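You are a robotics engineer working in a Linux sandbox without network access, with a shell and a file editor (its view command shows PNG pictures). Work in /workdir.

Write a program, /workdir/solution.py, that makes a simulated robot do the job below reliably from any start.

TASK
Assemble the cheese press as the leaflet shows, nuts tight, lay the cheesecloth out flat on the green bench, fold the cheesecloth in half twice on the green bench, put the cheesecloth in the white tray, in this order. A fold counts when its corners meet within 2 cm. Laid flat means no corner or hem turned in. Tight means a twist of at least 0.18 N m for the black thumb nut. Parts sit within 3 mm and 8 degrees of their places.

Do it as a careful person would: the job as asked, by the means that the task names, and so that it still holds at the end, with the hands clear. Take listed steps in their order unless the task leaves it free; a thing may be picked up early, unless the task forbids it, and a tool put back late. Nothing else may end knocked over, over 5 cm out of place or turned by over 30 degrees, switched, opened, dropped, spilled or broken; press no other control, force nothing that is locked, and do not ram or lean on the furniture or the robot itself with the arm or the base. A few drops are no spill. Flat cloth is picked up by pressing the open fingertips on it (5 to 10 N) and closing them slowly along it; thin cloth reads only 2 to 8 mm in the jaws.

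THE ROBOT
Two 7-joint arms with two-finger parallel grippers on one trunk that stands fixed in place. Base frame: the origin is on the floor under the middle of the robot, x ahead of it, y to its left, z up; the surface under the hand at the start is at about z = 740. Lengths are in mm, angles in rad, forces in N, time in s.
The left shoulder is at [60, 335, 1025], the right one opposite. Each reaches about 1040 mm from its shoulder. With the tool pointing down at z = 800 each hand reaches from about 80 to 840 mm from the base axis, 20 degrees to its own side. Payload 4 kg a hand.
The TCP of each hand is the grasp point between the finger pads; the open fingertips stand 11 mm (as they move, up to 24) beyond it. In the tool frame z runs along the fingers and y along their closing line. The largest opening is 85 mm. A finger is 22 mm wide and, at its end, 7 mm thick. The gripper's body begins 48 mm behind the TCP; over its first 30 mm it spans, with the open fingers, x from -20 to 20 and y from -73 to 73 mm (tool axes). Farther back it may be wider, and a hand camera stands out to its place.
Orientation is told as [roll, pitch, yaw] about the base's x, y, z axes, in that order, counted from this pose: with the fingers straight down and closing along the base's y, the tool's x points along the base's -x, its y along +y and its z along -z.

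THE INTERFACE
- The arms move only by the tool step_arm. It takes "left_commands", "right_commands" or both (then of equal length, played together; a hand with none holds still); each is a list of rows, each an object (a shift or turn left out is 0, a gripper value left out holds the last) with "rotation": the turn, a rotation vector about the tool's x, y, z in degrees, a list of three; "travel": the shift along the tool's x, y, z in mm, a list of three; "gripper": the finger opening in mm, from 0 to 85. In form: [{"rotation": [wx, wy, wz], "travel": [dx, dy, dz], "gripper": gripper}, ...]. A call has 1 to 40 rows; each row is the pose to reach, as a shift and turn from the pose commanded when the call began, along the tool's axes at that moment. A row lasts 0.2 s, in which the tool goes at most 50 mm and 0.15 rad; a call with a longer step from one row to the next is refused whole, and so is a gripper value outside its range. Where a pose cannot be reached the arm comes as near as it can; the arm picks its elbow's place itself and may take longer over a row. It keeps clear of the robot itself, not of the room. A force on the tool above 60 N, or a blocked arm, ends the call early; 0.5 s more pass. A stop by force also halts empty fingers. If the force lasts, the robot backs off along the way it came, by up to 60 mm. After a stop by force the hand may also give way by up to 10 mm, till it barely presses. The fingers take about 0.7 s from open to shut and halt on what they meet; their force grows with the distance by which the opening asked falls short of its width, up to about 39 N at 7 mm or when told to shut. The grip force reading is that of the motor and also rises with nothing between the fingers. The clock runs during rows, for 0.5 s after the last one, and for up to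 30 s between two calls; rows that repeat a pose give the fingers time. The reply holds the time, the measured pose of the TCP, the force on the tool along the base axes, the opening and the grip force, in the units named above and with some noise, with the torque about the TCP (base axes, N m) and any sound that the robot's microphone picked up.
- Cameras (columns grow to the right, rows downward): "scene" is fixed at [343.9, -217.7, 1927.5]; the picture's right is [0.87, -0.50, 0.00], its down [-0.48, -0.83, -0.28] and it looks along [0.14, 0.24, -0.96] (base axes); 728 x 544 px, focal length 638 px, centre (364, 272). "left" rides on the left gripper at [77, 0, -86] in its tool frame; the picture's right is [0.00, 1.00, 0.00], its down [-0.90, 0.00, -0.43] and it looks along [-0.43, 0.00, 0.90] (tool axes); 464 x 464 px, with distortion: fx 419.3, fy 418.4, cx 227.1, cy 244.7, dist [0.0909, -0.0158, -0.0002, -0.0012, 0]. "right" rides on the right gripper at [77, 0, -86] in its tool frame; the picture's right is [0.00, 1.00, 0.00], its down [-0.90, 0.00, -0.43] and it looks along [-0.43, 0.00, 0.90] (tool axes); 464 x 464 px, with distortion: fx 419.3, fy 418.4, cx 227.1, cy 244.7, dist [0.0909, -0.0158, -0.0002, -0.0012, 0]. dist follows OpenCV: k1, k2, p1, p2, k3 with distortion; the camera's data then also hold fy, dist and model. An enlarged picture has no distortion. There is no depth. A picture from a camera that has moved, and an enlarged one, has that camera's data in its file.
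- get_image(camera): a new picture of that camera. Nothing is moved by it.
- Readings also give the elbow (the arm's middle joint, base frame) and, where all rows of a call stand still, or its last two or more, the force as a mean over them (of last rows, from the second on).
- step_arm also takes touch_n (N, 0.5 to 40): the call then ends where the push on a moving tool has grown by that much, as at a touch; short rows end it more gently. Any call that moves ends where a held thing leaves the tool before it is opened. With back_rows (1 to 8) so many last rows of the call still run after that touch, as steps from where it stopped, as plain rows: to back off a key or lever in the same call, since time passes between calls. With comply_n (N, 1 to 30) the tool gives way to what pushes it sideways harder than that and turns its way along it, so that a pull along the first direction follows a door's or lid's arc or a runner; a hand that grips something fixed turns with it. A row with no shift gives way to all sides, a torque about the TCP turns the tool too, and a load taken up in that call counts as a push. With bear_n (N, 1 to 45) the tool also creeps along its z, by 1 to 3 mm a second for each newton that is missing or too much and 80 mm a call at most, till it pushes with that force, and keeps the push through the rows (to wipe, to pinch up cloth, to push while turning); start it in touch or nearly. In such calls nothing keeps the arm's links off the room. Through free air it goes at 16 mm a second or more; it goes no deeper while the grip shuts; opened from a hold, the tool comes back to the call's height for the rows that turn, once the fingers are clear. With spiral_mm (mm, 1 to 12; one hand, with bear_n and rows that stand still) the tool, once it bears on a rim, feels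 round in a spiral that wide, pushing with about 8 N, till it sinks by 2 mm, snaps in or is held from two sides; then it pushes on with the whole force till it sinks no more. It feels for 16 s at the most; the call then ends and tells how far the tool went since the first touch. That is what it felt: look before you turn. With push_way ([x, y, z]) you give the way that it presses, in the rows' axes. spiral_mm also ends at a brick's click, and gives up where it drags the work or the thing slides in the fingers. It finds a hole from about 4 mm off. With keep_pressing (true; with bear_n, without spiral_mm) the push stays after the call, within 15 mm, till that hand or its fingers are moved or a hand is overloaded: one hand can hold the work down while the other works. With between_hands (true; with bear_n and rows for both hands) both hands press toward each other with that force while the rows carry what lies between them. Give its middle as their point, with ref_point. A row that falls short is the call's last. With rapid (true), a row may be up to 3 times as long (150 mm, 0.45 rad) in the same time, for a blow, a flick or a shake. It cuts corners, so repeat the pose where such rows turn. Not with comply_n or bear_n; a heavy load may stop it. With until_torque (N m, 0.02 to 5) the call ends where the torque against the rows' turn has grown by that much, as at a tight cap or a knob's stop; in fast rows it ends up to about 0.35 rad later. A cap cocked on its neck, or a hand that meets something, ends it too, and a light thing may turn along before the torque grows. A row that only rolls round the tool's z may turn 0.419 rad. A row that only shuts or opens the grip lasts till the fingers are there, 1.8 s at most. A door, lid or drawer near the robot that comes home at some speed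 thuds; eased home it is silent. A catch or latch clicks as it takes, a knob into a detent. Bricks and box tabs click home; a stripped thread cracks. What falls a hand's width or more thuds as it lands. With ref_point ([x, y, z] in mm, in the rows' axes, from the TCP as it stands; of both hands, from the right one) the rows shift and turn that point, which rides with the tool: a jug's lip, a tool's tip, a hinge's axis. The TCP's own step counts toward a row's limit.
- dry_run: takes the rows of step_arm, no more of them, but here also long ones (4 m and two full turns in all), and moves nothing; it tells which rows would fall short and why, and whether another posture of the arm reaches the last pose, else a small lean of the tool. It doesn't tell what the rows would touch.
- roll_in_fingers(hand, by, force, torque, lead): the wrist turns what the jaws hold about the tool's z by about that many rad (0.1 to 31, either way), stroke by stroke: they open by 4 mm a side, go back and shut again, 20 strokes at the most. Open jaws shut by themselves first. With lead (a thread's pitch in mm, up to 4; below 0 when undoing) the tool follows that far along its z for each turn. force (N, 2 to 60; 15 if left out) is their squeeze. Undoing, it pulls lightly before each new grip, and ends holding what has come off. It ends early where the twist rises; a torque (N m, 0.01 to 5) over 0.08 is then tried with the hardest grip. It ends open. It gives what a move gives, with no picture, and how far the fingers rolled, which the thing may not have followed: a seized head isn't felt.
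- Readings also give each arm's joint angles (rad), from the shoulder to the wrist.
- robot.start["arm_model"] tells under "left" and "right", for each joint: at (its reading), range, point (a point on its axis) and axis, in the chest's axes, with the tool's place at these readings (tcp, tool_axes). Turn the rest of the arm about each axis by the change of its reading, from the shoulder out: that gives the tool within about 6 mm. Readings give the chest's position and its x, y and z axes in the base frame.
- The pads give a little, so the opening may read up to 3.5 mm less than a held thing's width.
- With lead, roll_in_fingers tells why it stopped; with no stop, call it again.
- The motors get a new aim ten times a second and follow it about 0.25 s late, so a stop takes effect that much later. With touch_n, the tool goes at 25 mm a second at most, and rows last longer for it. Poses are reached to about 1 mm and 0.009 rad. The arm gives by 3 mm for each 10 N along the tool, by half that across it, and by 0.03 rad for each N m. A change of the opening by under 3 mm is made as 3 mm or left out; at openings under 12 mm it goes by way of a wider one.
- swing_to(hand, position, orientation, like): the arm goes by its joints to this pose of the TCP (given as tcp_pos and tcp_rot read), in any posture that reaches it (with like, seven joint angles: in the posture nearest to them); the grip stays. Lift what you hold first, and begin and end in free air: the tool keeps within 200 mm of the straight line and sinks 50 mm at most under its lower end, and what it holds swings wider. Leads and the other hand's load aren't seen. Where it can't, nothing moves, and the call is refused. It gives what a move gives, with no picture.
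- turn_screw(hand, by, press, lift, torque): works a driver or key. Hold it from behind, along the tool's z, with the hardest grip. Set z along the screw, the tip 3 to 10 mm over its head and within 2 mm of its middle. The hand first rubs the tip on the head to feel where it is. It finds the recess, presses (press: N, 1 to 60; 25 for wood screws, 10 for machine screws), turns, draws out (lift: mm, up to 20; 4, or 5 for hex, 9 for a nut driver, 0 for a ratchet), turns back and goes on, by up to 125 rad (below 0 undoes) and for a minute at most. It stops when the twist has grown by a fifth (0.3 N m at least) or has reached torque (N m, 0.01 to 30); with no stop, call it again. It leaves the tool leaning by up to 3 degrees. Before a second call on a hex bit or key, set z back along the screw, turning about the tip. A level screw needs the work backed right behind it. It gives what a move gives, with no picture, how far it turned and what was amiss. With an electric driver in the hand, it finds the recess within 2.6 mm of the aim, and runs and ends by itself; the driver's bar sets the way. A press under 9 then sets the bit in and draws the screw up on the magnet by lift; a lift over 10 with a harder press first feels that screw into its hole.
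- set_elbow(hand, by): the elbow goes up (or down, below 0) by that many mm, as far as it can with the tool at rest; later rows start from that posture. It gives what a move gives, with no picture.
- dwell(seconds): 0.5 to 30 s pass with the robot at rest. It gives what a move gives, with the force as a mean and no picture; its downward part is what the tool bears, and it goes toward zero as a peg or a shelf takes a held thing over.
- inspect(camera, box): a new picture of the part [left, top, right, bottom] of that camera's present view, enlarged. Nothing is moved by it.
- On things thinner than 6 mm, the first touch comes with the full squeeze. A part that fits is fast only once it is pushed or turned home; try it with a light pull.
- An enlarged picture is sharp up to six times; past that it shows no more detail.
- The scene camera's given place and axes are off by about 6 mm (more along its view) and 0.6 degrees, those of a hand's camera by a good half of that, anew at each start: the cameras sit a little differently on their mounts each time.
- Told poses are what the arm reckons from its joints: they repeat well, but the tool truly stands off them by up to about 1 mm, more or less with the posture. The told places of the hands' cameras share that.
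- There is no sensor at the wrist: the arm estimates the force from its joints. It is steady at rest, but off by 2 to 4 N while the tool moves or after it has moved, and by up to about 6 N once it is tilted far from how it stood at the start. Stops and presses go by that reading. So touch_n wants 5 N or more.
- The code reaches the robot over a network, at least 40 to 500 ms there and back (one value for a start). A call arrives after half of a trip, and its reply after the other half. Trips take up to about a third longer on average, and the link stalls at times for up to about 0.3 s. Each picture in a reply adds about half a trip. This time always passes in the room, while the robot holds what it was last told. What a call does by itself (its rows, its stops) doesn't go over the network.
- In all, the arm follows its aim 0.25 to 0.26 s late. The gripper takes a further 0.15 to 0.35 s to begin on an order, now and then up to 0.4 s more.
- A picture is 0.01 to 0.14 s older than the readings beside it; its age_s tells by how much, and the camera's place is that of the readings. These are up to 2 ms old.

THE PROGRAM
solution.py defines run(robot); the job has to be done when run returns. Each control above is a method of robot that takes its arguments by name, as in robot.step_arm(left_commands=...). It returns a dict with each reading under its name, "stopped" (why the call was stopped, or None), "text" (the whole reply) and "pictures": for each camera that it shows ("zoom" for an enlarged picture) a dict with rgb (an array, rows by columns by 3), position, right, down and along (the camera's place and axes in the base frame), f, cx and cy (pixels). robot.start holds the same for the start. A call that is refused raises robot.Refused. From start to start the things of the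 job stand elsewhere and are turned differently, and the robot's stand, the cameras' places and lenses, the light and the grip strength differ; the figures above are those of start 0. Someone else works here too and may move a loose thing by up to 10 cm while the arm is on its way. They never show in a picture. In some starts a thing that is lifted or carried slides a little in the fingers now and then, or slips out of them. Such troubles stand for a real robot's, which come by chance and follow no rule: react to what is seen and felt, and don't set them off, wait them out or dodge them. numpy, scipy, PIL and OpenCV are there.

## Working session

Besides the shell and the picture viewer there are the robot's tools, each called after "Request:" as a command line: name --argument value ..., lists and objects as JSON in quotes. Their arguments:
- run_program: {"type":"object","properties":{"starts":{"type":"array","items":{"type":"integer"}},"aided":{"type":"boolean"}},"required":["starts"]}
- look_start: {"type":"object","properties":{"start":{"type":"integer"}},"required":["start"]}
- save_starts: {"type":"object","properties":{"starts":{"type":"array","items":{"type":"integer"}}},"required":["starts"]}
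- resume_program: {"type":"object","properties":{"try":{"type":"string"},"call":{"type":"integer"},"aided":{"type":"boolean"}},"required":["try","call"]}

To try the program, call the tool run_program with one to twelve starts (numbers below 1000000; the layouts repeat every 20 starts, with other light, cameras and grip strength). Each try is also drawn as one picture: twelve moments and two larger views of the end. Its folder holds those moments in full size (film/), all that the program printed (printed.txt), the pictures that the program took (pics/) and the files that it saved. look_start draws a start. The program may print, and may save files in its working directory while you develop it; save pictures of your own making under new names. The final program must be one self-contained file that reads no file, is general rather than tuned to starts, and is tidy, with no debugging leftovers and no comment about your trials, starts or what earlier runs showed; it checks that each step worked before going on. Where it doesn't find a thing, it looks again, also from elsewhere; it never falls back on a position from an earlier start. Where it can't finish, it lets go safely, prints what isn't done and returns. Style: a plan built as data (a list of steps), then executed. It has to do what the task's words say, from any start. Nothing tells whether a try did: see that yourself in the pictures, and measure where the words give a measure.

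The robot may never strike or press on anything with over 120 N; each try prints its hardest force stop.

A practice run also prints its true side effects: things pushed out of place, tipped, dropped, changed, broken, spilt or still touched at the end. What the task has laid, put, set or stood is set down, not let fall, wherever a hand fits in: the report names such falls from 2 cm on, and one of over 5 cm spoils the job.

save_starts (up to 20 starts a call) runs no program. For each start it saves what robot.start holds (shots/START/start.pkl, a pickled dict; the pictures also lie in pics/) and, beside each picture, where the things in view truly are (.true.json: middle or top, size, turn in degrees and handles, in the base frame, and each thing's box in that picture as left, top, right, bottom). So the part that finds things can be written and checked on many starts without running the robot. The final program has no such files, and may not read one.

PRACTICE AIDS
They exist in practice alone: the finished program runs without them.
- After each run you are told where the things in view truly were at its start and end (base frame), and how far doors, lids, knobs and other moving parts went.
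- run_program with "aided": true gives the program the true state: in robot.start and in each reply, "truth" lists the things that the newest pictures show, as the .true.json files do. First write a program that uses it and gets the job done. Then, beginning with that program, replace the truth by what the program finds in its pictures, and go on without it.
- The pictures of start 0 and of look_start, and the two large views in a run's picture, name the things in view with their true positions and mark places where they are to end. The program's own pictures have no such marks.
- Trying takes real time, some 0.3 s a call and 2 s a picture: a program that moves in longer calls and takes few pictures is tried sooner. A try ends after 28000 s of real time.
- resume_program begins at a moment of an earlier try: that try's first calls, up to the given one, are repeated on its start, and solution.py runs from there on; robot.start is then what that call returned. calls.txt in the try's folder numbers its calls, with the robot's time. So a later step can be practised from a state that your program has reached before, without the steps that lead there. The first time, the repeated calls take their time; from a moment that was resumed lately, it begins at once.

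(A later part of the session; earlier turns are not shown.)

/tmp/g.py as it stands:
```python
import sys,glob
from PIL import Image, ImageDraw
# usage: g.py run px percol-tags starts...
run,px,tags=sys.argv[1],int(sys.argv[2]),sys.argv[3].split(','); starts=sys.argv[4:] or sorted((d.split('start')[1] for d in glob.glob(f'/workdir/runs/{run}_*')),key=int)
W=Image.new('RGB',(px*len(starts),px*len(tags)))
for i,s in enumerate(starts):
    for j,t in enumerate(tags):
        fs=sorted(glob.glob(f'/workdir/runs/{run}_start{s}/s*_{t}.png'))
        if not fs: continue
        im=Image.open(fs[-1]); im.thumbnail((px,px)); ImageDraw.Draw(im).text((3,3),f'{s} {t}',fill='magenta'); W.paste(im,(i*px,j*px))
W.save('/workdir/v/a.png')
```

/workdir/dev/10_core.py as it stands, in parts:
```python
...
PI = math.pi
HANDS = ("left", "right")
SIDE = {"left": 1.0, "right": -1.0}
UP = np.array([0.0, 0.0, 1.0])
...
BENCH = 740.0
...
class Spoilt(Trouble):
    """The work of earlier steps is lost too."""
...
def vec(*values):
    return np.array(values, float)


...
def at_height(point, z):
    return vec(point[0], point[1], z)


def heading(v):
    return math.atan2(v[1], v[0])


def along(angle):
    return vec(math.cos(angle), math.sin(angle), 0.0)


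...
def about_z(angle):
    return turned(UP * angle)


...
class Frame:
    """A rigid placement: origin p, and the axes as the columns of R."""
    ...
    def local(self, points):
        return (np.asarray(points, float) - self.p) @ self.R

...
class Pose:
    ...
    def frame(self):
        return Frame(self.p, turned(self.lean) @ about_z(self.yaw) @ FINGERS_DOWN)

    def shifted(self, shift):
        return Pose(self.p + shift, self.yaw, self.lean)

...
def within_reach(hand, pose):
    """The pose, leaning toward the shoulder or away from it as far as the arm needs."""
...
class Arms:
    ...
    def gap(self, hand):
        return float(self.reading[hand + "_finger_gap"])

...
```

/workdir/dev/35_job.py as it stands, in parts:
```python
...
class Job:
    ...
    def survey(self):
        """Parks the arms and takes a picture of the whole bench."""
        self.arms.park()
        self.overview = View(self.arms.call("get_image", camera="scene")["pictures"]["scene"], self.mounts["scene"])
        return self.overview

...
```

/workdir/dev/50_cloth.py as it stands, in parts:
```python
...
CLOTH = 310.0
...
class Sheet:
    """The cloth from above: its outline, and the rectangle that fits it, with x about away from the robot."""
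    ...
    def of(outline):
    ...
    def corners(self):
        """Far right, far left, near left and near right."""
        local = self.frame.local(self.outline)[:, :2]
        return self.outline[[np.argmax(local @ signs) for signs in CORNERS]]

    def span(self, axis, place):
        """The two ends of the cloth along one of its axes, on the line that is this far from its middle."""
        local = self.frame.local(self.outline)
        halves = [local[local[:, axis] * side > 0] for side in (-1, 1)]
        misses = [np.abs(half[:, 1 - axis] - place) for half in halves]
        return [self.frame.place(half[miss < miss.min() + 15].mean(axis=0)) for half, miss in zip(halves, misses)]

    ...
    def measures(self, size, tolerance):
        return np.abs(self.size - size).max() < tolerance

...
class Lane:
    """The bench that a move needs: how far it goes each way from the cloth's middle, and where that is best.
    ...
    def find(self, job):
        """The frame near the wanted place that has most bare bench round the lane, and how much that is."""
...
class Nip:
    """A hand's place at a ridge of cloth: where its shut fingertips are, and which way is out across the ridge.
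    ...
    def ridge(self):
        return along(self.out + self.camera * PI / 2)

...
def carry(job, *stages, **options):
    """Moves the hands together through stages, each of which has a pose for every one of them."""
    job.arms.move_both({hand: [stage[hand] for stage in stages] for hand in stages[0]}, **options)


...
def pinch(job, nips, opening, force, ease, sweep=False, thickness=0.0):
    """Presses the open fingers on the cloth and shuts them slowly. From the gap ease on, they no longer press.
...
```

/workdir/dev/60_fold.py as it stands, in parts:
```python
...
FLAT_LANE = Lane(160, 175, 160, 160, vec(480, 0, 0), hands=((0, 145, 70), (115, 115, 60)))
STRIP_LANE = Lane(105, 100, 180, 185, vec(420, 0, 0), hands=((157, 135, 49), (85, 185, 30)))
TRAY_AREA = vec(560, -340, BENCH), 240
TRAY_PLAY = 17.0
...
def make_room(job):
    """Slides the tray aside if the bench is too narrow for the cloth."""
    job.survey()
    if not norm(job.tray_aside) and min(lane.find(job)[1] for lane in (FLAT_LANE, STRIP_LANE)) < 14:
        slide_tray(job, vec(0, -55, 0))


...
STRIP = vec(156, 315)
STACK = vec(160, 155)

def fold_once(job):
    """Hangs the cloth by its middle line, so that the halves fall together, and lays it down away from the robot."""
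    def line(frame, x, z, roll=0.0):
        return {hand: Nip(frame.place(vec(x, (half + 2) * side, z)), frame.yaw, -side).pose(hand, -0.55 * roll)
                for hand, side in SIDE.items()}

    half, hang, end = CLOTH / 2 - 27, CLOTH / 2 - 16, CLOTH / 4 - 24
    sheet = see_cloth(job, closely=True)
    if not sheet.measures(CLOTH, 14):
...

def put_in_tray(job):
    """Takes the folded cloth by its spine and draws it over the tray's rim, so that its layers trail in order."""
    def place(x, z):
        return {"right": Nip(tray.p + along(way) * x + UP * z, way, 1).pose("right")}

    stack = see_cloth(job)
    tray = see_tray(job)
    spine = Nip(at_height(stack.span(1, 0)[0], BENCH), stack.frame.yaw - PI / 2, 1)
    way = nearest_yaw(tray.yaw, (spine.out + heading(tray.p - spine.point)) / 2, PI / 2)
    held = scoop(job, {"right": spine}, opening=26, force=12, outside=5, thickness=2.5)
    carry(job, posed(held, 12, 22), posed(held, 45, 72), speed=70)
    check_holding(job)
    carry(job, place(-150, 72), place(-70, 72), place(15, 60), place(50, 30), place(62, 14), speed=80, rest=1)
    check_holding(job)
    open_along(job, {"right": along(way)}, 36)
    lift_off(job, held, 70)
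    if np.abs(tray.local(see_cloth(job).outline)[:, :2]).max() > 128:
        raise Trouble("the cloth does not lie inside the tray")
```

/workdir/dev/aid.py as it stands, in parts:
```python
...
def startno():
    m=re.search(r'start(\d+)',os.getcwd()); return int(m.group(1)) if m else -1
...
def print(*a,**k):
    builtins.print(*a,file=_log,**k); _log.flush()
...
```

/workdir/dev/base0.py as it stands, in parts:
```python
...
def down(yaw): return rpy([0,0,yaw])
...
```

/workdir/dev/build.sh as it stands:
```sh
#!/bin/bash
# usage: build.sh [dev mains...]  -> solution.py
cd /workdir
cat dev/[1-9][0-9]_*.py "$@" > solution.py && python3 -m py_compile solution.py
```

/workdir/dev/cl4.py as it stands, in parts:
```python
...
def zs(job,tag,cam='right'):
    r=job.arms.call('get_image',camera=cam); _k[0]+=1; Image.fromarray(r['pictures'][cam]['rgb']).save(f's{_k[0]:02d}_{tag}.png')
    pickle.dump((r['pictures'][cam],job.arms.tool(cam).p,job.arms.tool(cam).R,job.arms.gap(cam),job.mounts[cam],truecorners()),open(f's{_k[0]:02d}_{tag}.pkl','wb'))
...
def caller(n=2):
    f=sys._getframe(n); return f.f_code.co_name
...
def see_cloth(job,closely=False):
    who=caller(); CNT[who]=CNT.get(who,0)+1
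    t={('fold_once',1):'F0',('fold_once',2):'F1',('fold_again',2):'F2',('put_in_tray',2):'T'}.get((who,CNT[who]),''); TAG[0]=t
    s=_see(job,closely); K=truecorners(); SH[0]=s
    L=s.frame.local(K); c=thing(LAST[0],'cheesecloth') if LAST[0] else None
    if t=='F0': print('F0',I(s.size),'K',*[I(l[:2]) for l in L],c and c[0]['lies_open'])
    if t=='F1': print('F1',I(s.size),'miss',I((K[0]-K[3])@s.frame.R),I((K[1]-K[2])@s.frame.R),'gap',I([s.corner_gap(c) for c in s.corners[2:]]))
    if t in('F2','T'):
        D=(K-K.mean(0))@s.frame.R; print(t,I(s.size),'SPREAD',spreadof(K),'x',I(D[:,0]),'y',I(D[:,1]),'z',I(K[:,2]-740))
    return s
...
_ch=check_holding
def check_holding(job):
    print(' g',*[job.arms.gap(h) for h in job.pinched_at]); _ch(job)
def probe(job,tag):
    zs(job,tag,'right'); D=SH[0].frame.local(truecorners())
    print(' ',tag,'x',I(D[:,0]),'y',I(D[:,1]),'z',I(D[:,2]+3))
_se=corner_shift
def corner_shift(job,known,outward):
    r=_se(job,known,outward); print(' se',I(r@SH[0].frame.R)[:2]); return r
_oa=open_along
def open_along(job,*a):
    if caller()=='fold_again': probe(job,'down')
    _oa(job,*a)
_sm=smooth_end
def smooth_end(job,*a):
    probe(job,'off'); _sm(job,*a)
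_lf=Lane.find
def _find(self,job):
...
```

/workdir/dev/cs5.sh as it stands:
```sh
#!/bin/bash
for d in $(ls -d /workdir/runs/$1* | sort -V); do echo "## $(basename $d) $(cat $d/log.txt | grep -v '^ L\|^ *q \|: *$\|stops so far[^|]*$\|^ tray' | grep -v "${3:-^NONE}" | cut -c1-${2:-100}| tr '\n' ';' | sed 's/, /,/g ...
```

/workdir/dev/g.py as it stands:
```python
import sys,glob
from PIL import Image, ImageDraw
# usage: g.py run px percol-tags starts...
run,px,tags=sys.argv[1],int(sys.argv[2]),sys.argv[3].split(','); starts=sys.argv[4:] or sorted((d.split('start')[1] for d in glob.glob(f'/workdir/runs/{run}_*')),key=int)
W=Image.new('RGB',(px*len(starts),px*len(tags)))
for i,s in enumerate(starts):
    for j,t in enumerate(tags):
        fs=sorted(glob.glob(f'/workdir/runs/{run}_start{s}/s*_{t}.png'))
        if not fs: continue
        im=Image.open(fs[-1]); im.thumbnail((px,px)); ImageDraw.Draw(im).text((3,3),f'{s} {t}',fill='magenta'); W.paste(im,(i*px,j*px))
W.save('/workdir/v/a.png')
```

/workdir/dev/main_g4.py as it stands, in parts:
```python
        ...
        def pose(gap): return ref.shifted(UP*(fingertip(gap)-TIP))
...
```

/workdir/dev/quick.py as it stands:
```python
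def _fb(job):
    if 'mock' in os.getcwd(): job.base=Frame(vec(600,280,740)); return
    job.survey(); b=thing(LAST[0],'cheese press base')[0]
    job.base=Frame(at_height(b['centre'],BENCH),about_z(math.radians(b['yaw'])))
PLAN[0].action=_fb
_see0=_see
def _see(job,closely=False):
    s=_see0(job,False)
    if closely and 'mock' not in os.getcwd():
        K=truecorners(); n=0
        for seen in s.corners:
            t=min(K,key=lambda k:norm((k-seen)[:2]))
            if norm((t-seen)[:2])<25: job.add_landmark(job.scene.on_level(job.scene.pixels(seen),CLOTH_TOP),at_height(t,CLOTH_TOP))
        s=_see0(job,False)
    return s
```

```bash
cd /workdir; dev/cs5.sh 071 110 '^ g \|^F0\|swing_to\|joint'; python3 dev/g.py 071 240 zF1,tent,hang,down,off,zF2
```

```text
## 071_start18 V {};F1 [158,318] miss [0,0,-3] [-1,-5,-1] gap [0,0]; mid [-84,78,-5,2] true [-74,-4,-1]; tent x [-33,-50,-49,-34] y [-155,138,150,-148] z [1,1,1,2]; hang x [28,23,-77,-46] y [102,145,142,91] z [11,9,99,62]; down x [45,40,-61,-60] y [25,71,31,4] z [1,17,1,1]; off x [47,49,-57,-58] y [19,68,31,4] z [1,13,1,1];F2 [161,162] SPREAD 125/125 x [52,52,-53,-52] y [-9,40,-2,-29] z [1,13,1,1];T [161,167] SPREAD 117/117 x [54,44,-56,-42] y [25,25,-16,-33] z [7,28,5,5];Done: the press is assembled and the folded cloth lies in the tray.; 
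## 071_start19 V {};F1 [157,314] miss [1,-3,-1] [15,1,0] gap [0,0]; mid [-85,77,-13,1] true [-72,-1,-1]; tent x [-43,-36,-54,-49] y [-157,152,152,-140] z [1,1,1,2]; hang x [24,92,-94,-67] y [89,146,132,91] z [2,1,98,79]; down x [-21,128,-81,-78] y [55,81,31,-27] z [1,6,1,1]; off x [-21,131,-77,-77] y [49,69,27,-32] z [1,6,1,1];F2 [192,134] SPREAD 231/231 x [-3,148,-63,-81] y [23,-3,18,-38] z [1,6,1,1];T [183,140] SPREAD 223/223 x [-11,143,-56,-75] y [27,8,4,-39] z [17,15,5,5];Done: the press is assembled and the folded cloth lies in the tray.; 
## 071_start22 V {'bias': 10,'roll': 0.4};lay the cloth out flat: the left hand does not hold the cloth;F1 [156,317] miss [1,-2,0] [1,1,-3] gap [0,0]; mid [-84,77,-9,3] true [-73,-1,-1]; tent x [-47,-47,-49,-63] y [-159,147,141,-135] z [1,2,6,1]; hang x [75,1,-62,-92] y [98,134,137,93] z [1,1,76,89]; down x [79,-12,-80,-94] y [83,63,-5,-40] z [1,1,3,4]; off x [82,-12,-78,-95] y [77,62,-4,-38] z [1,1,5,4];F2 [152,118] SPREAD 211/211 x [120,28,-59,-88] y [4,29,-4,-29] z [1,1,5,4];T [180,157] SPREAD 217/217 x [128,11,-60,-79] y [31,21,-20,-32] z [5,33,13,11];Done: the press is assembled and the folded cloth lies in the tray.; 
## 071_start25 V {'far': 'across','farop': 28};F1 [154,317] miss [1,-4,-2] [2,-6,1] gap [0,0]; mid [-83,78,-21,1] true [-74,0,-1]; tent x [-70,-71,-76,-90] y [-153,146,151,-122] z [1,2,1,1]; hang x [84,69,-59,-75] y [146,214,203,143] z [1,23,85,91]; down x [85,40,-55,-85] y [84,91,66,-4] z [1,4,1,5]; off x [86,41,-49,-69] y [84,89,49,-25] z [1,4,1,4];F2 [177,190] SPREAD 190/190 x [81,35,-51,-65] y [42,43,-4,-80] z [1,4,1,4];T [189,159] SPREAD 222/227 x [104,68,-54,-117] y [-24,28,38,-42] z [55,49,5,9];put the cloth in the tray: the cloth does not lie inside the tray;Not done: put the cloth in the tray; 
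## 071_start26 V {'bias': 0,'roll': 0.8};lay the cloth out flat: the left hand does not hold the cloth;F1 [157,317] miss [3,1,-3] [1,0,0] gap [0,0]; mid [-83,76,-6,2] true [-73,-3,-1]; tent x [-50,-64,-62,-56] y [-155,141,144,-145] z [1,2,1,2]; hang x [64,51,-79,-78] y [65,118,138,99] z [1,1,66,78]; down x [33,67,-84,-104] y [9,87,12,-37] z [0,9,1,8]; off x [33,68,-85,-108] y [8,85,15,-33] z [0,9,1,6];F2 [191,137] SPREAD 211/211 x [41,112,-54,-99] y [-40,4,31,5] z [0,9,1,6];T [188,139] SPREAD 210/210 x [62,100,-55,-107] y [3,-28,18,6] z [5,16,5,13];Done: the press is assembled and the folded cloth lies in the tray.; 
## 071_start32 V {'far': 'across','farop': 50};F1 [158,317] miss [2,-9,-2] [-9,-3,1] gap [0,0]; mid [-83,79,-3,0] true [-75,-1,-1]; tent x [-72,-91,-80,-72] y [-152,111,132,-143] z [1,1,1,2]; hang x [-36,-93,-83,-71] y [136,187,188,124] z [20,150,133,72]; down x [-11,-81,-73,-75] y [83,14,34,14] z [1,4,1,2]; off x [3,-63,-60,-55] y [77,11,32,9] z [1,4,1,2];F2 [140,165] SPREAD 93/93 x [43,-18,-16,-10] y [48,-23,-1,-24] z [1,4,1,2];T [162,169] SPREAD 91/96 x [54,-23,-12,-19] y [26,-3,5,-28] z [35,6,5,5];Done: the press is assembled and the folded cloth lies in the tray.; 
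## 071_start73 V {'far': 'across','farop': 50,'bias': 0,'roll': 0.55};F1 [155,316] miss [4,-3,-3] [8,-2,-1] gap [0,7]; mid [-83,75,-21,0] true [-69,-3,0]; tent x [-62,-50,-64,-84] y [-159,152,154,-123] z [1,1,2,1]; hang x [12,23,-63,-66] y [47,141,161,78] z [22,1,54,97]; down x [14,8,-65,-69] y [-5,54,50,-54] z [2,11,1,14]; off x [14,7,-65,-71] y [-6,54,52,-50] z [1,10,1,1];F2 [153,174] SPREAD 130/130 x [39,42,-29,-53] y [-26,34,46,-54] z [1,10,1,1];T [158,171] SPREAD 96/97 x [14,22,-19,-17] y [-8,36,23,-51] z [5,23,6,5];Done: the press is assembled and the folded cloth lies in the tray.; 
```

View /workdir/v/a.png

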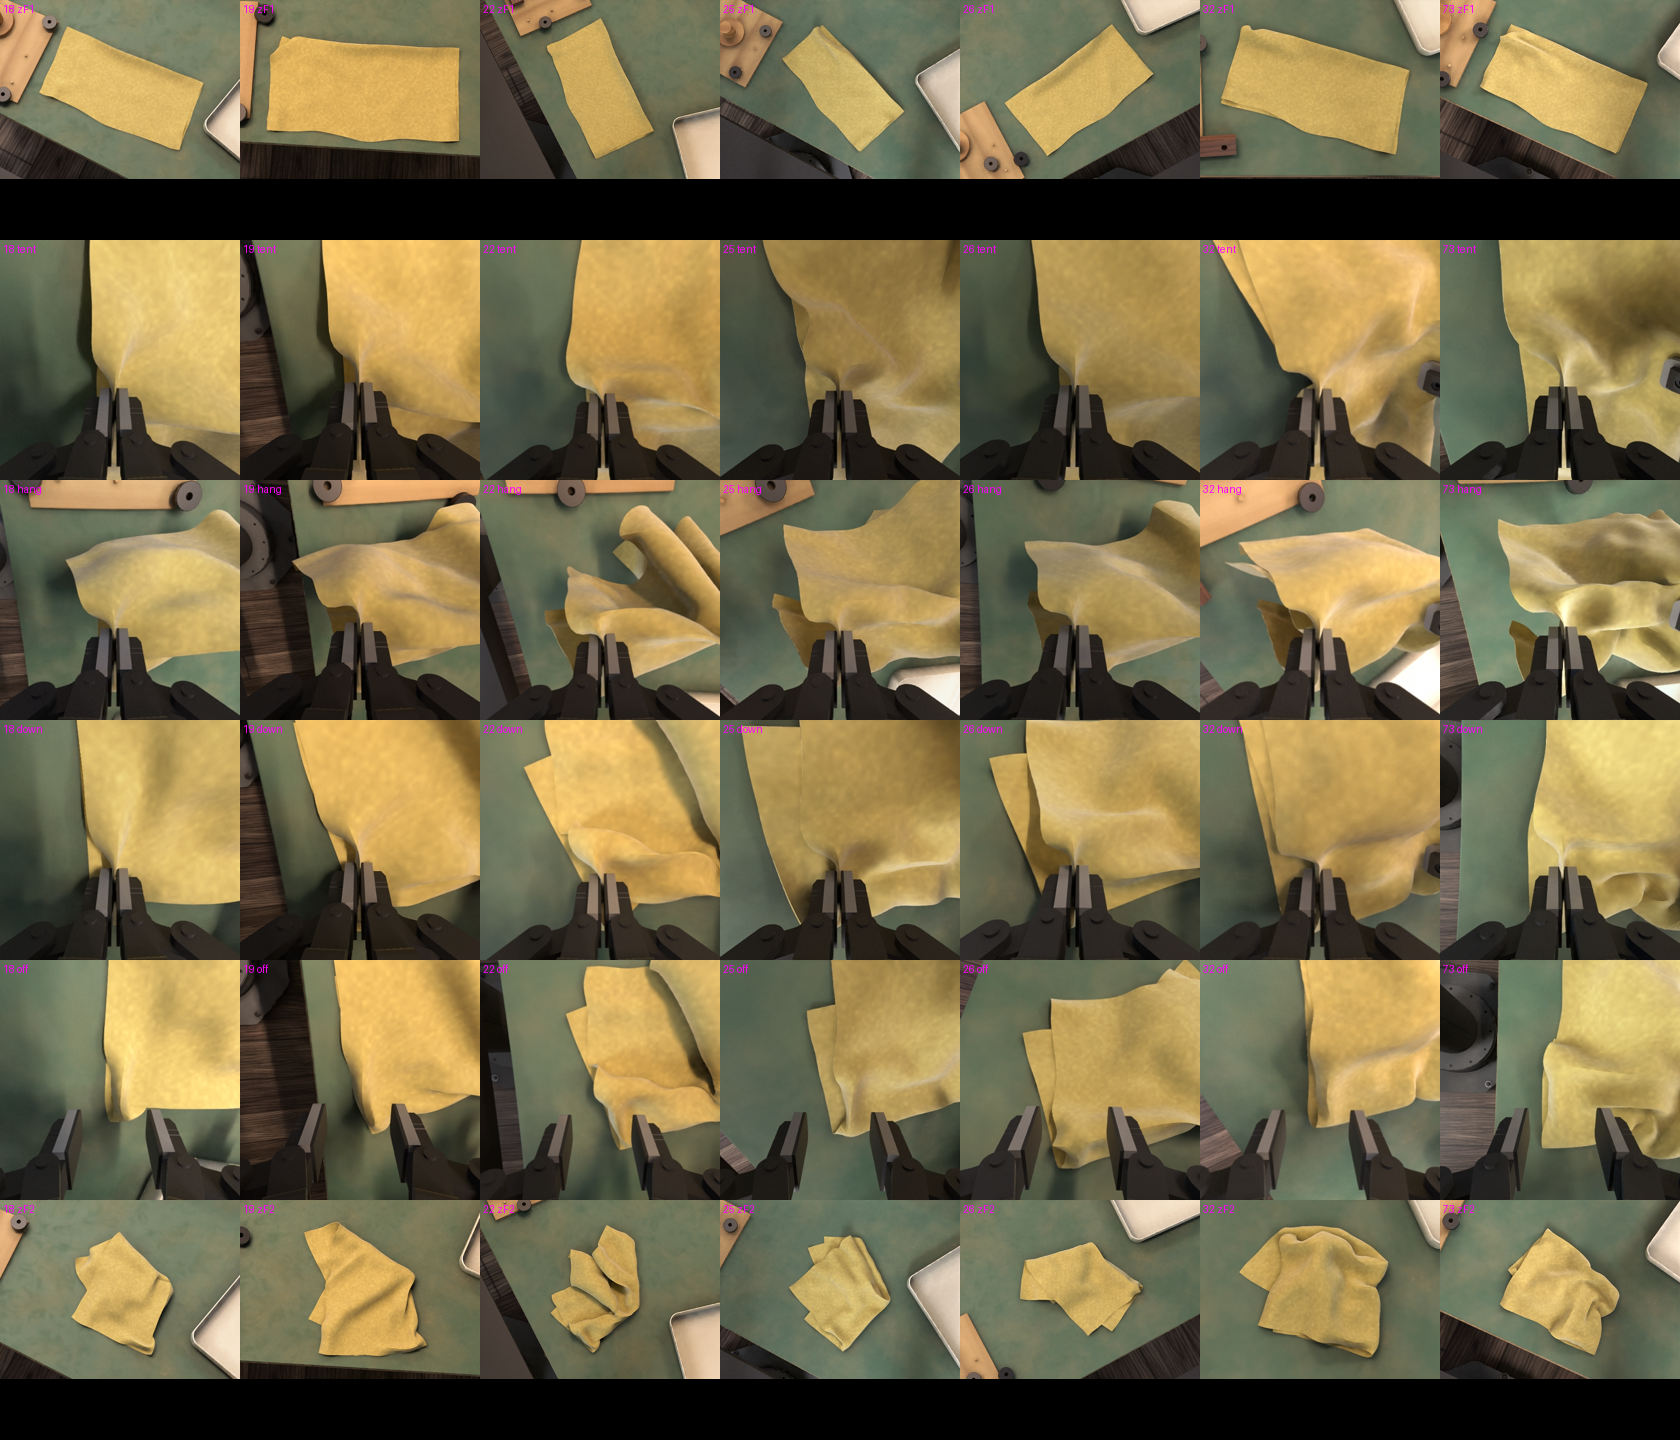

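```bash
cd /workdir; cat > /tmp/hem.py <<'EOF'
import glob,pickle,runpy,numpy as np,os
src=''.join(open(f).read() for f in sorted(glob.glob('/workdir/dev/[1-9][0-9]_*.py')))
G={'__name__':'m'}; import sys,types; m=types.ModuleType('m'); sys.modules['m']=m; exec(src,m.__dict__); G=m.__dict__
np.set_printoptions(linewidth=200,precision=0,suppress=True)
ys=np.arange(-140,141,20); N=[];Fa=[]
for f in sorted(glob.glob('/workdir/runs/07[01]_*/s*_zF0.pkl')+glob.glob('/workdir/runs/069_*/s*_zF0.pkl')):
    pic,mount,K=pickle.load(open(f,'rb'))
    v=G['View'](pic,mount); s=G['Sheet'].of(G['cloth_outline'](v)); L=s.frame.local(s.outline); Kl=s.frame.local(K)
    near=np.array([L[(abs(L[:,1]-y)<4)&(L[:,0]<0),0].mean() for y in ys]); far=np.array([L[(abs(L[:,1]-y)<4)&(L[:,0]>0),0].mean() for y in ys])
    near=-(near-np.interp(ys,[Kl[3,1],Kl[2,1]],[Kl[3,0],Kl[2,0]])); far=far-np.interp(ys,[Kl[0,1],Kl[1,1]],[Kl[0,0],Kl[1,0]])
    N.append(near);Fa.append(far)
N=np.array(N);Fa=np.array(Fa); print(len(N)); print('y   ',ys.astype(float)); print('near',np.nanmedian(N,0),'\n sd ',np.nanstd(N,0)); print('far ',np.nanmedian(Fa,0),'\n sd ',np.nanstd(Fa,0))
EOF
python3 /tmp/hem.py; for r in 067 068 069 070; do for d in $(ls -d runs/${r}_* | sort -V); do echo "# $(basename $d) $(grep -h '^V\|^F1\|^F2' $d/log.txt | cut -c1-100 | sed 's/gap .*//' | tr '\n' ';' | sed 's/, /,/g; s/  */ /g')"; done; done
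```

```text
40
y    [-140. -120. -100.  -80.  -60.  -40.  -20.    0.   20.   40.   60.   80.  100.  120.  140.]
near [ 3.  2.  2.  2.  4.  6.  8.  8.  4.  1. -2. -3. -1. -1. -0.] 
 sd  [6. 6. 6. 6. 6. 6. 6. 6. 6. 7. 7. 6. 6. 6. 7.]
far  [ 0.  0. -1. -6. -8. -9. -8. -6. -5. -4. -4. -4. -3. -2. -0.] 
 sd  [6. 6. 6. 6. 6. 6. 6. 6. 6. 6. 6. 6. 6. 6. 6.]
# 067_start18 V {} {};F1 [157,314] miss [2,0,-2] [1,2,0] ;F2 [158,166] SPREAD 39/39 x [13,-7,-6,1] y [21,-13,-13,6] z [1,1,3,4];
# 067_start19 V {} {'opening': 50,'force': 14,'outside': 7,'ease': 18};F1 [155,314] miss [2,-4,0] [-2,-2,0] ;F2 [157,163] SPREAD 25/25 x [8,4,-8,-3] y [11,9,-7,-13] z [1,3,1,1];
# 067_start22 V {} {'opening': 36};F1 [155,317] miss [1,-1,-1] [0,0,0] ;F2 [156,157] SPREAD 31/31 x [8,-1,-1,-6] y [11,3,3,-17] z [1,1,2,2];
# 067_start25 V {'force': 7,'inset': 12} {'opening': 50,'force': 14,'outside': 7,'ease': 18};F1 [160,323] miss [62,-22,-3] [4,-24,1] ;
# 067_start26 V {'opening': 70} {};F1 [156,314] miss [2,-3,-1] [-2,-3,0] ;F2 [159,162] SPREAD 23/23 x [11,-7,-5,1] y [13,-1,-4,-8] z [1,1,2,1];
# 067_start32 V {'first': True} {'opening': 50,'force': 14,'outside': 7,'ease': 18};F1 [157,317] miss [-1,-2,-1] [2,3,0] ;F2 [162,164] SPREAD 40/40 x [9,9,-16,-1] y [12,12,-19,-5] z [1,4,1,2];
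# 067_start73 V {'first': True} {'opening': 36};F1 [157,315] miss [1,-2,-2] [-1,0,-1] ;F2 [159,165] SPREAD 32/32 x [8,5,-11,-1] y [13,11,-13,-11] z [1,1,2,1];
# 068_start20 V {} {};
# 068_start21 V {'pre': 0,'gap': 30,'drop': 50,'inb': 14} {'crease': True};F1 [156,317] miss [2,-2,-1] [1,2,0] ;
# 068_start23 V {'pre': 0,'drop': 20,'inb': 8,'tilt': 0.45} {'opening': 50,'force': 7,'outside': 7};F1 [156,318] miss [-1,3,0] [3,1,-1] ;
# 068_start24 V {'pre': 20,'drop': 16,'inb': 10,'tilt': 0.3,'stand': True} {};F1 [157,321] miss [2,-4,-2] [1,-5,0] ;F2 [162,158] SPREAD 47/47 x [15,11,-25,-1] y [11,18,-12,-17] z [1,2,1,2];
# 068_start27 V {'opening': 72,'pre': 16,'drop': 10,'inb': 10} {'opening': 26,'force': 5,'thickness': 4};F1 [155,315] miss [3,-3,0] [-1,-2,-1] ;
# 068_start28 V {'opening': 60,'pre': 10,'drop': 20,'inb': 10,'tilt': 0.3} {'opening': 36,'force': 12,'where;F1 [156,318] miss [0,0,-3] [1,-3,-1] ;
# 068_start29 V {'pre': 10,'tilt': 0.45,'one': True} {'opening': 50,'force': 10,'outside': 7,'sweep': False};F1 [158,319] miss [0,0,-3] [2,-2,-1] ;F2 [142,147] SPREAD 85/85 x [23,-10,-49,36] y [-2,9,-1,-6] z [1,5,1,1];
# 069_start21 V {'reopen': 64,'e': 6};F1 [157,317] miss [3,-4,-2] [-10,-1,1] ;F2 [166,172] SPREAD 139/140 x [47,63,-61,-49] y [21,35,-28,-28] z [1,19,1,1];
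# 069_start23 V {'reopen': 50,'h': 32,'low': 7,'e': 24};F1 [156,317] miss [-3,1,-1] [2,-1,-1] ;F2 [155,158] SPREAD 11/11 x [1,0,-2,1] y [4,4,0,-7] z [1,4,4,1];
# 069_start24 V {'reopen': 60,'h': 15,'e': 16};F1 [157,320] miss [2,-2,-2] [-2,-3,0] ;F2 [160,165] SPREAD 22/22 x [8,0,-9,2] y [7,9,-7,-10] z [1,4,1,1];
# 069_start27 V {'first': True,'opening': 84,'h': 15,'reopen': 70};F1 [155,318] miss [7,-23,-1] [-3,-5,-1] ;
# 069_start28 V {'force': 24};F1 [156,317] miss [3,0,-2] [-2,-1,-1] ;F2 [155,165] SPREAD 73/74 x [23,15,-29,-8] y [25,30,-15,-39] z [1,1,1,13];
# 069_start29 V {'reopen': 84,'h': 8,'e': 14};F1 [157,317] miss [2,-2,-1] [-2,-2,0] ;F2 [163,162] SPREAD 25/25 x [11,-1,-10,1] y [10,9,-5,-13] z [1,2,1,1];
# 069_start41 V {'inset': 14,'sp': 0.12,'drag': 22};F1 [157,316] miss [-3,1,0] [1,5,-1] ;
# 070_start21 V {'first': True,'h': 80,'h2': 45,'hemop': 64,'hemf': 0,'e': 18};F1 [157,315] miss [-3,1,-8] [1,3,-1] ;F2 [158,156] SPREAD 26/26 x [-3,9,-2,-4] y [8,11,-8,-11] z [1,1,3,1];
# 070_start24 V {'first': True,'h': 25,'e': 5};F1 [158,320] miss [2,-2,-2] [-2,-4,0] ;F2 [162,168] SPREAD 72/75 x [16,36,-35,-17] y [28,-5,-15,-8] z [1,20,1,4];
# 070_start28 V {'first': True,'h': 50,'hemop': 60,'e': 18};F1 [156,316] miss [4,0,-2] [9,4,-1] ;F2 [161,154] SPREAD 41/41 x [23,-13,-17,7] y [-10,3,-1,8] z [3,1,2,1];
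# 070_start29 V {'first': True,'opening': 72,'h': 6,'e': -8};F1 [158,313] miss [4,2,-1] [14,4,0] ;F2 [167,157] SPREAD 39/39 x [9,15,-19,-5] y [-2,13,-7,-4] z [1,2,1,1];
# 070_start44 V {'cycle': True};
# 070_start48 V {'reopen': 50,'h': 32,'low': 7,'e': 24};F1 [150,308] miss [2,-3,-1] [-9,4,0] ;F2 [164,168] SPREAD 29/29 x [11,-9,-10,7] y [11,10,-9,-11] z [1,2,2,1];
# 070_start49 V {'force': 4};F1 [159,328] miss [-16,-11,-1] [-32,-13,1] ;F1 SPOILT the corners do not meet;F2 [154,172] SPREAD 45/46 x [6,11,-7,-10] y [19,17,-13,-22] z [1,12,4,1];
```

```bash
cd /workdir; cp dev/60_fold.py dev/old071_60_fold.txt; grep -h '^ L' runs/07[01]_*/log.txt runs/069_*/log.txt | awk 'NR%1==0' | tr -d '[],' | awk '{printf "%s,%s,%s,%s  ",$2,$3,$4,$5} END{print ""}'
python3 - <<'EOF'
p='/workdir/dev/60_fold.py'; s=open(p).read()
a=s.index('def fold_once(job):'); b=s.index('def put_in_tray(job):')
new='''def fold_over(job, middle, grips, end):
    """Lifts the cloth by the ridge that the hands hold, so that its halves fall together, and lays it down.

    The ridge lies along the y of the frame middle. It is drawn along the x of the frame end, up to that frame.
    grips tells for each hand its place on the ridge, the side of its camera and its splay.
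    """
    def line(frame, x, z, roll=0.0):
        return {hand: Nip(frame.place(vec(x, y + 2 * np.sign(y), z)), frame.yaw, camera, splay).pose(hand, -0.55 * roll)
                for hand, (y, camera, splay) in grips.items()}

    hang = CLOTH / 2 - 16
    carry(job, line(middle, 0, 23), line(middle, 0, hang + 49), speed=130)
    carry(job, line(end, -hang - 85, hang + 51), speed=130, rest=2)
    check_holding(job)
    carry(job, line(end, -hang - 85, hang - 2), line(end, -hang - 15, hang - 27),
          line(end, -50, 45, 0.7), line(end, -12, 12, 1), line(end, 0, 8, 1), speed=120, rest=1)
    ahead, aims = end.R[:, 0], job.arms.aim
    open_along(job, dict.fromkeys(HANDS, ahead + UP * 0.52), 30)
    carry(job, *({hand: within_reach(hand, aims[hand].shifted(shift)) for hand in HANDS}
                 for shift in (ahead * 14, ahead * 24 + UP * 30)), speed=100)


def nips_on(middle, grips):
    return {hand: Nip(middle.place(vec(0, y, 0)), middle.yaw, camera, splay) for hand, (y, camera, splay) in grips.items()}


def fold_once(job):
    """Folds the near half under the far half. The hems end on the far side, where the lower one sticks out a little."""
    sheet = see_cloth(job, closely=True)
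    if not sheet.measures(CLOTH, 14):
        raise Spoilt("the cloth no longer lies flat")
    left, right = (np.mean(sheet.span(0, y), axis=0) for y in (130, -130))
    across = np.mean(sheet.span(1, 0), axis=0) - sheet.frame.p
    yaw = (heading(left - right) - PI / 2 + sheet.frame.yaw) / 2
    middle = Frame(at_height((left + right) / 2 + across + along(yaw) * 2, BENCH + 2), about_z(yaw + PI))
    grips = {hand: (-(CLOTH / 2 - 27) * side, side, 0.0) for hand, side in SIDE.items()}
    pinch(job, nips_on(middle, grips), opening=50, force=8, ease=14)
    job.folded = True
    fold_over(job, middle, grips, middle @ Frame(vec(np.clip(middle.p[0] - 400, 55, 130), 0, 0)))
    strip = see_cloth(job)
    if not strip.measures(STRIP, 7.5) or max(map(strip.corner_gap, strip.corners[:2])) > 17:
        raise Spoilt("the corners do not meet")


def fold_again(job, sweep=True, splay=0.25, inset=14, opening=48, force=8):
    """Folds the strip's right half under its left half.

    The left hand leans so that its fingers bear on the lower hem. So both layers rise in the ridge.
    """
    strip = see_cloth(job, closely=True)
    if not strip.measures(STRIP, 16):
        raise Spoilt("the first fold has come apart")
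    spine, hem = strip.frame.local(strip.span(0, -10))[:, 0] + (16, -inset)
    middle = Frame(at_height(strip.frame.place(vec((spine + hem) / 2, 0, 0)), BENCH + 2), about_z(strip.frame.yaw - PI / 2))
    grips = {"left": ((hem - spine) / 2, 1, splay), "right": ((spine - hem) / 2, -1, 0.0)}
    pinch(job, nips_on(middle, grips), opening, force, 14, sweep)
    fold_over(job, middle @ Frame(vec(-(opening - 14) / 2 * sweep, 0, 0)), grips, middle @ Frame(vec(95, 0, 0)))
    if not see_cloth(job).measures(STACK, 30):
        raise Spoilt("the ends do not meet")


'''
s=s[:a]+new+s[b:]
s=s.replace('''STRIP_LANE = Lane(105, 100, 180, 185, vec(420, 0, 0), hands=((157, 135, 49), (85, 185, 30)))\n''','')
s=s.replace('min(lane.find(job)[1] for lane in (FLAT_LANE, STRIP_LANE)) < 14','FLAT_LANE.find(job)[1] < 14')
open(p,'w').write(s)
p='/workdir/dev/cl4.py'; s=open(p).read()
a=s.index('_se=corner_shift'); b=s.index('_lf=Lane.find')
s=s[:a]+'''_oa=open_along
def open_along(job,*a):
    if caller(3)=='fold_again': probe(job,'down')
    _oa(job,*a)
'''+s[b:]
s=s.replace("for c in s.corners[2:]","for c in s.corners[:2]").replace("zs(job,tag,'right'); D=","zs(job,tag,'left'); D=")
s=s.replace("    print(' g',*[job.arms.gap(h) for h in job.pinched_at]); _ch(job)","    print(' g',*[job.arms.gap(h) for h in job.pinched_at])\n    if caller(3)=='fold_again': probe(job,'hang' if caller()=='fold_over' else 'held')\n    _ch(job)")
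open(p,'w').write(s)
EOF
cat > dev/main_h2.py <<'EOF'
N=startno()
_bd=bear_down
def bear_down(job,*a):
    _bd(job,*a)
    if caller(3)=='fold_again': zs(job,'touch','left')
VAR={18:{},19:{},22:{},26:{'sweep':False},32:{'sweep':False},73:{'splay':0.12,'inset':11},25:{'splay':0.36,'inset':15}}
A=VAR.get(N,{}); print('V',A)
def f1(job):
    try: fold_once(job)
    except Spoilt as t: print('F1 SPOILT',t)
PLAN[10].action=f1
PLAN[11].action=lambda job:fold_again(job,**A)
for s in PLAN[9:]: s.tries=1
PLAN[9].tries=3
if 'mock' in os.getcwd():
    Sheet.measures=lambda *a:True; Sheet.lies_flat=True; Sheet.corner_gap=lambda *a:0
    PLAN[8].action=lambda job:job.survey()
PLAN=PLAN[:1]+PLAN[8:12]+PLAN[13:]
EOF
dev/build.sh dev/aid.py dev/cl4.py dev/quick.py dev/main_h2.py; python3 dev/mock.py 24 | tail -5; cat /tmp/mock_start24/log.txt | cut -c1-90 | tail -22; ls /tmp/mock_start24/*.png | xargs -n1 basename | tr '\n' ' '
```

```text
425,-35,0,11  395,-40,0,10  465,-55,-4,18  420,-60,0,17  480,20,4,18  370,-5,-4,20  480,10,0,15  370,-10,-4,20  540,-25,8,15  460,-25,0,5  545,-35,0,20  480,-45,0,20  490,25,0,20  425,20,0,10  485,-10,0,20  485,0,0,20  430,-10,0,20  480,5,0,16  380,-15,-4,18  480,20,0,20  480,20,0,15  480,20,4,15  530,-25,0,10  470,-40,0,5  530,-20,0,20  485,-50,0,20  480,5,0,20  395,-5,0,10  505,0,0,20  420,-5,0,20  420,40,0,-5  350,25,0,-20  470,-5,-8,15  430,20,4,5  480,-50,0,5  410,-50,0,-5  495,-60,0,16  415,-55,0,5  505,20,0,-10  370,-20,-4,16  500,-10,0,16  500,-10,0,16  360,-25,-4,20  480,70,4,5  370,10,-20,14  485,30,0,16  380,15,-20,15  480,5,8,5  370,-30,0,5  480,0,0,20  480,-15,0,20  425,-15,8,15  515,-80,12,-5  400,-125,-16,-7  535,-95,4,10  415,-135,-16,5  470,-30,4,18  380,-50,0,15  480,-40,0,15  385,-55,0,15  430,-35,0,10  395,-40,0,10  465,-55,-4,18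  420,-60,0,17  465,45,0,18  410,35,8,10  480,0,0,30  420,5,0,20  480,20,4,18  370,-5,-4,20  480,10,0,15  370,-10,-4,20  480,30,0,10  540,65,-16,15  480,0,0,35  420,5,0,15  540,-25,8,15  460,-25,0,5  545,-35,0,20  475,-45,0,16  490,25,0,20  425,20,0,10  485,-10,0,20  485,0,0,20  435,-10,0,20  445,-60,0,14  415,-65,0,10  475,-55,0,16  455,-55,0,16  410,-55,0,17  
24 calls 96 Not done: put the cloth in the tray
  #81 get_image: 
  #82 inspect: 
  #83 swing_to: 
  #84 step_arm: 
  #85 step_arm: 
  #86 step_arm: 
  #87 step_arm: 
  #88 step_arm: 
 g 3.0
  #89 step_arm: 
 g 3.0
  #90 step_arm: 
 g 3.0
  #91 step_arm: 
  #92 step_arm: 
  #93 step_arm: 
  #94 swing_to: 
  #95 get_image: 
  #96 inspect: 
T [245, 206] SPREAD 342/342 x [129, 140, -153, -116] y [-89, 96, 105, -112] z [1, 1, 1, 1]
put the cloth in the tray: the cloth does not lie inside the tray
Not done: put the cloth in the tray
s01_z.png s02_z.png s03_z.png s04_z.png s05_zF0.png s06_zF1.png s07_z.png s08_touch.png s09_held.png s10_hang.png s11_down.png s12_zF2.png s13_z.png s14_zT.png 
```

```bash
cd /workdir; sed -i 's/middle @ Frame(vec(95, 0, 0))/middle @ Frame(vec(62, 0, 0))/' dev/60_fold.py; dev/build.sh dev/aid.py dev/cl4.py dev/quick.py dev/main_h2.py; echo ok
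```

```text
ok
```

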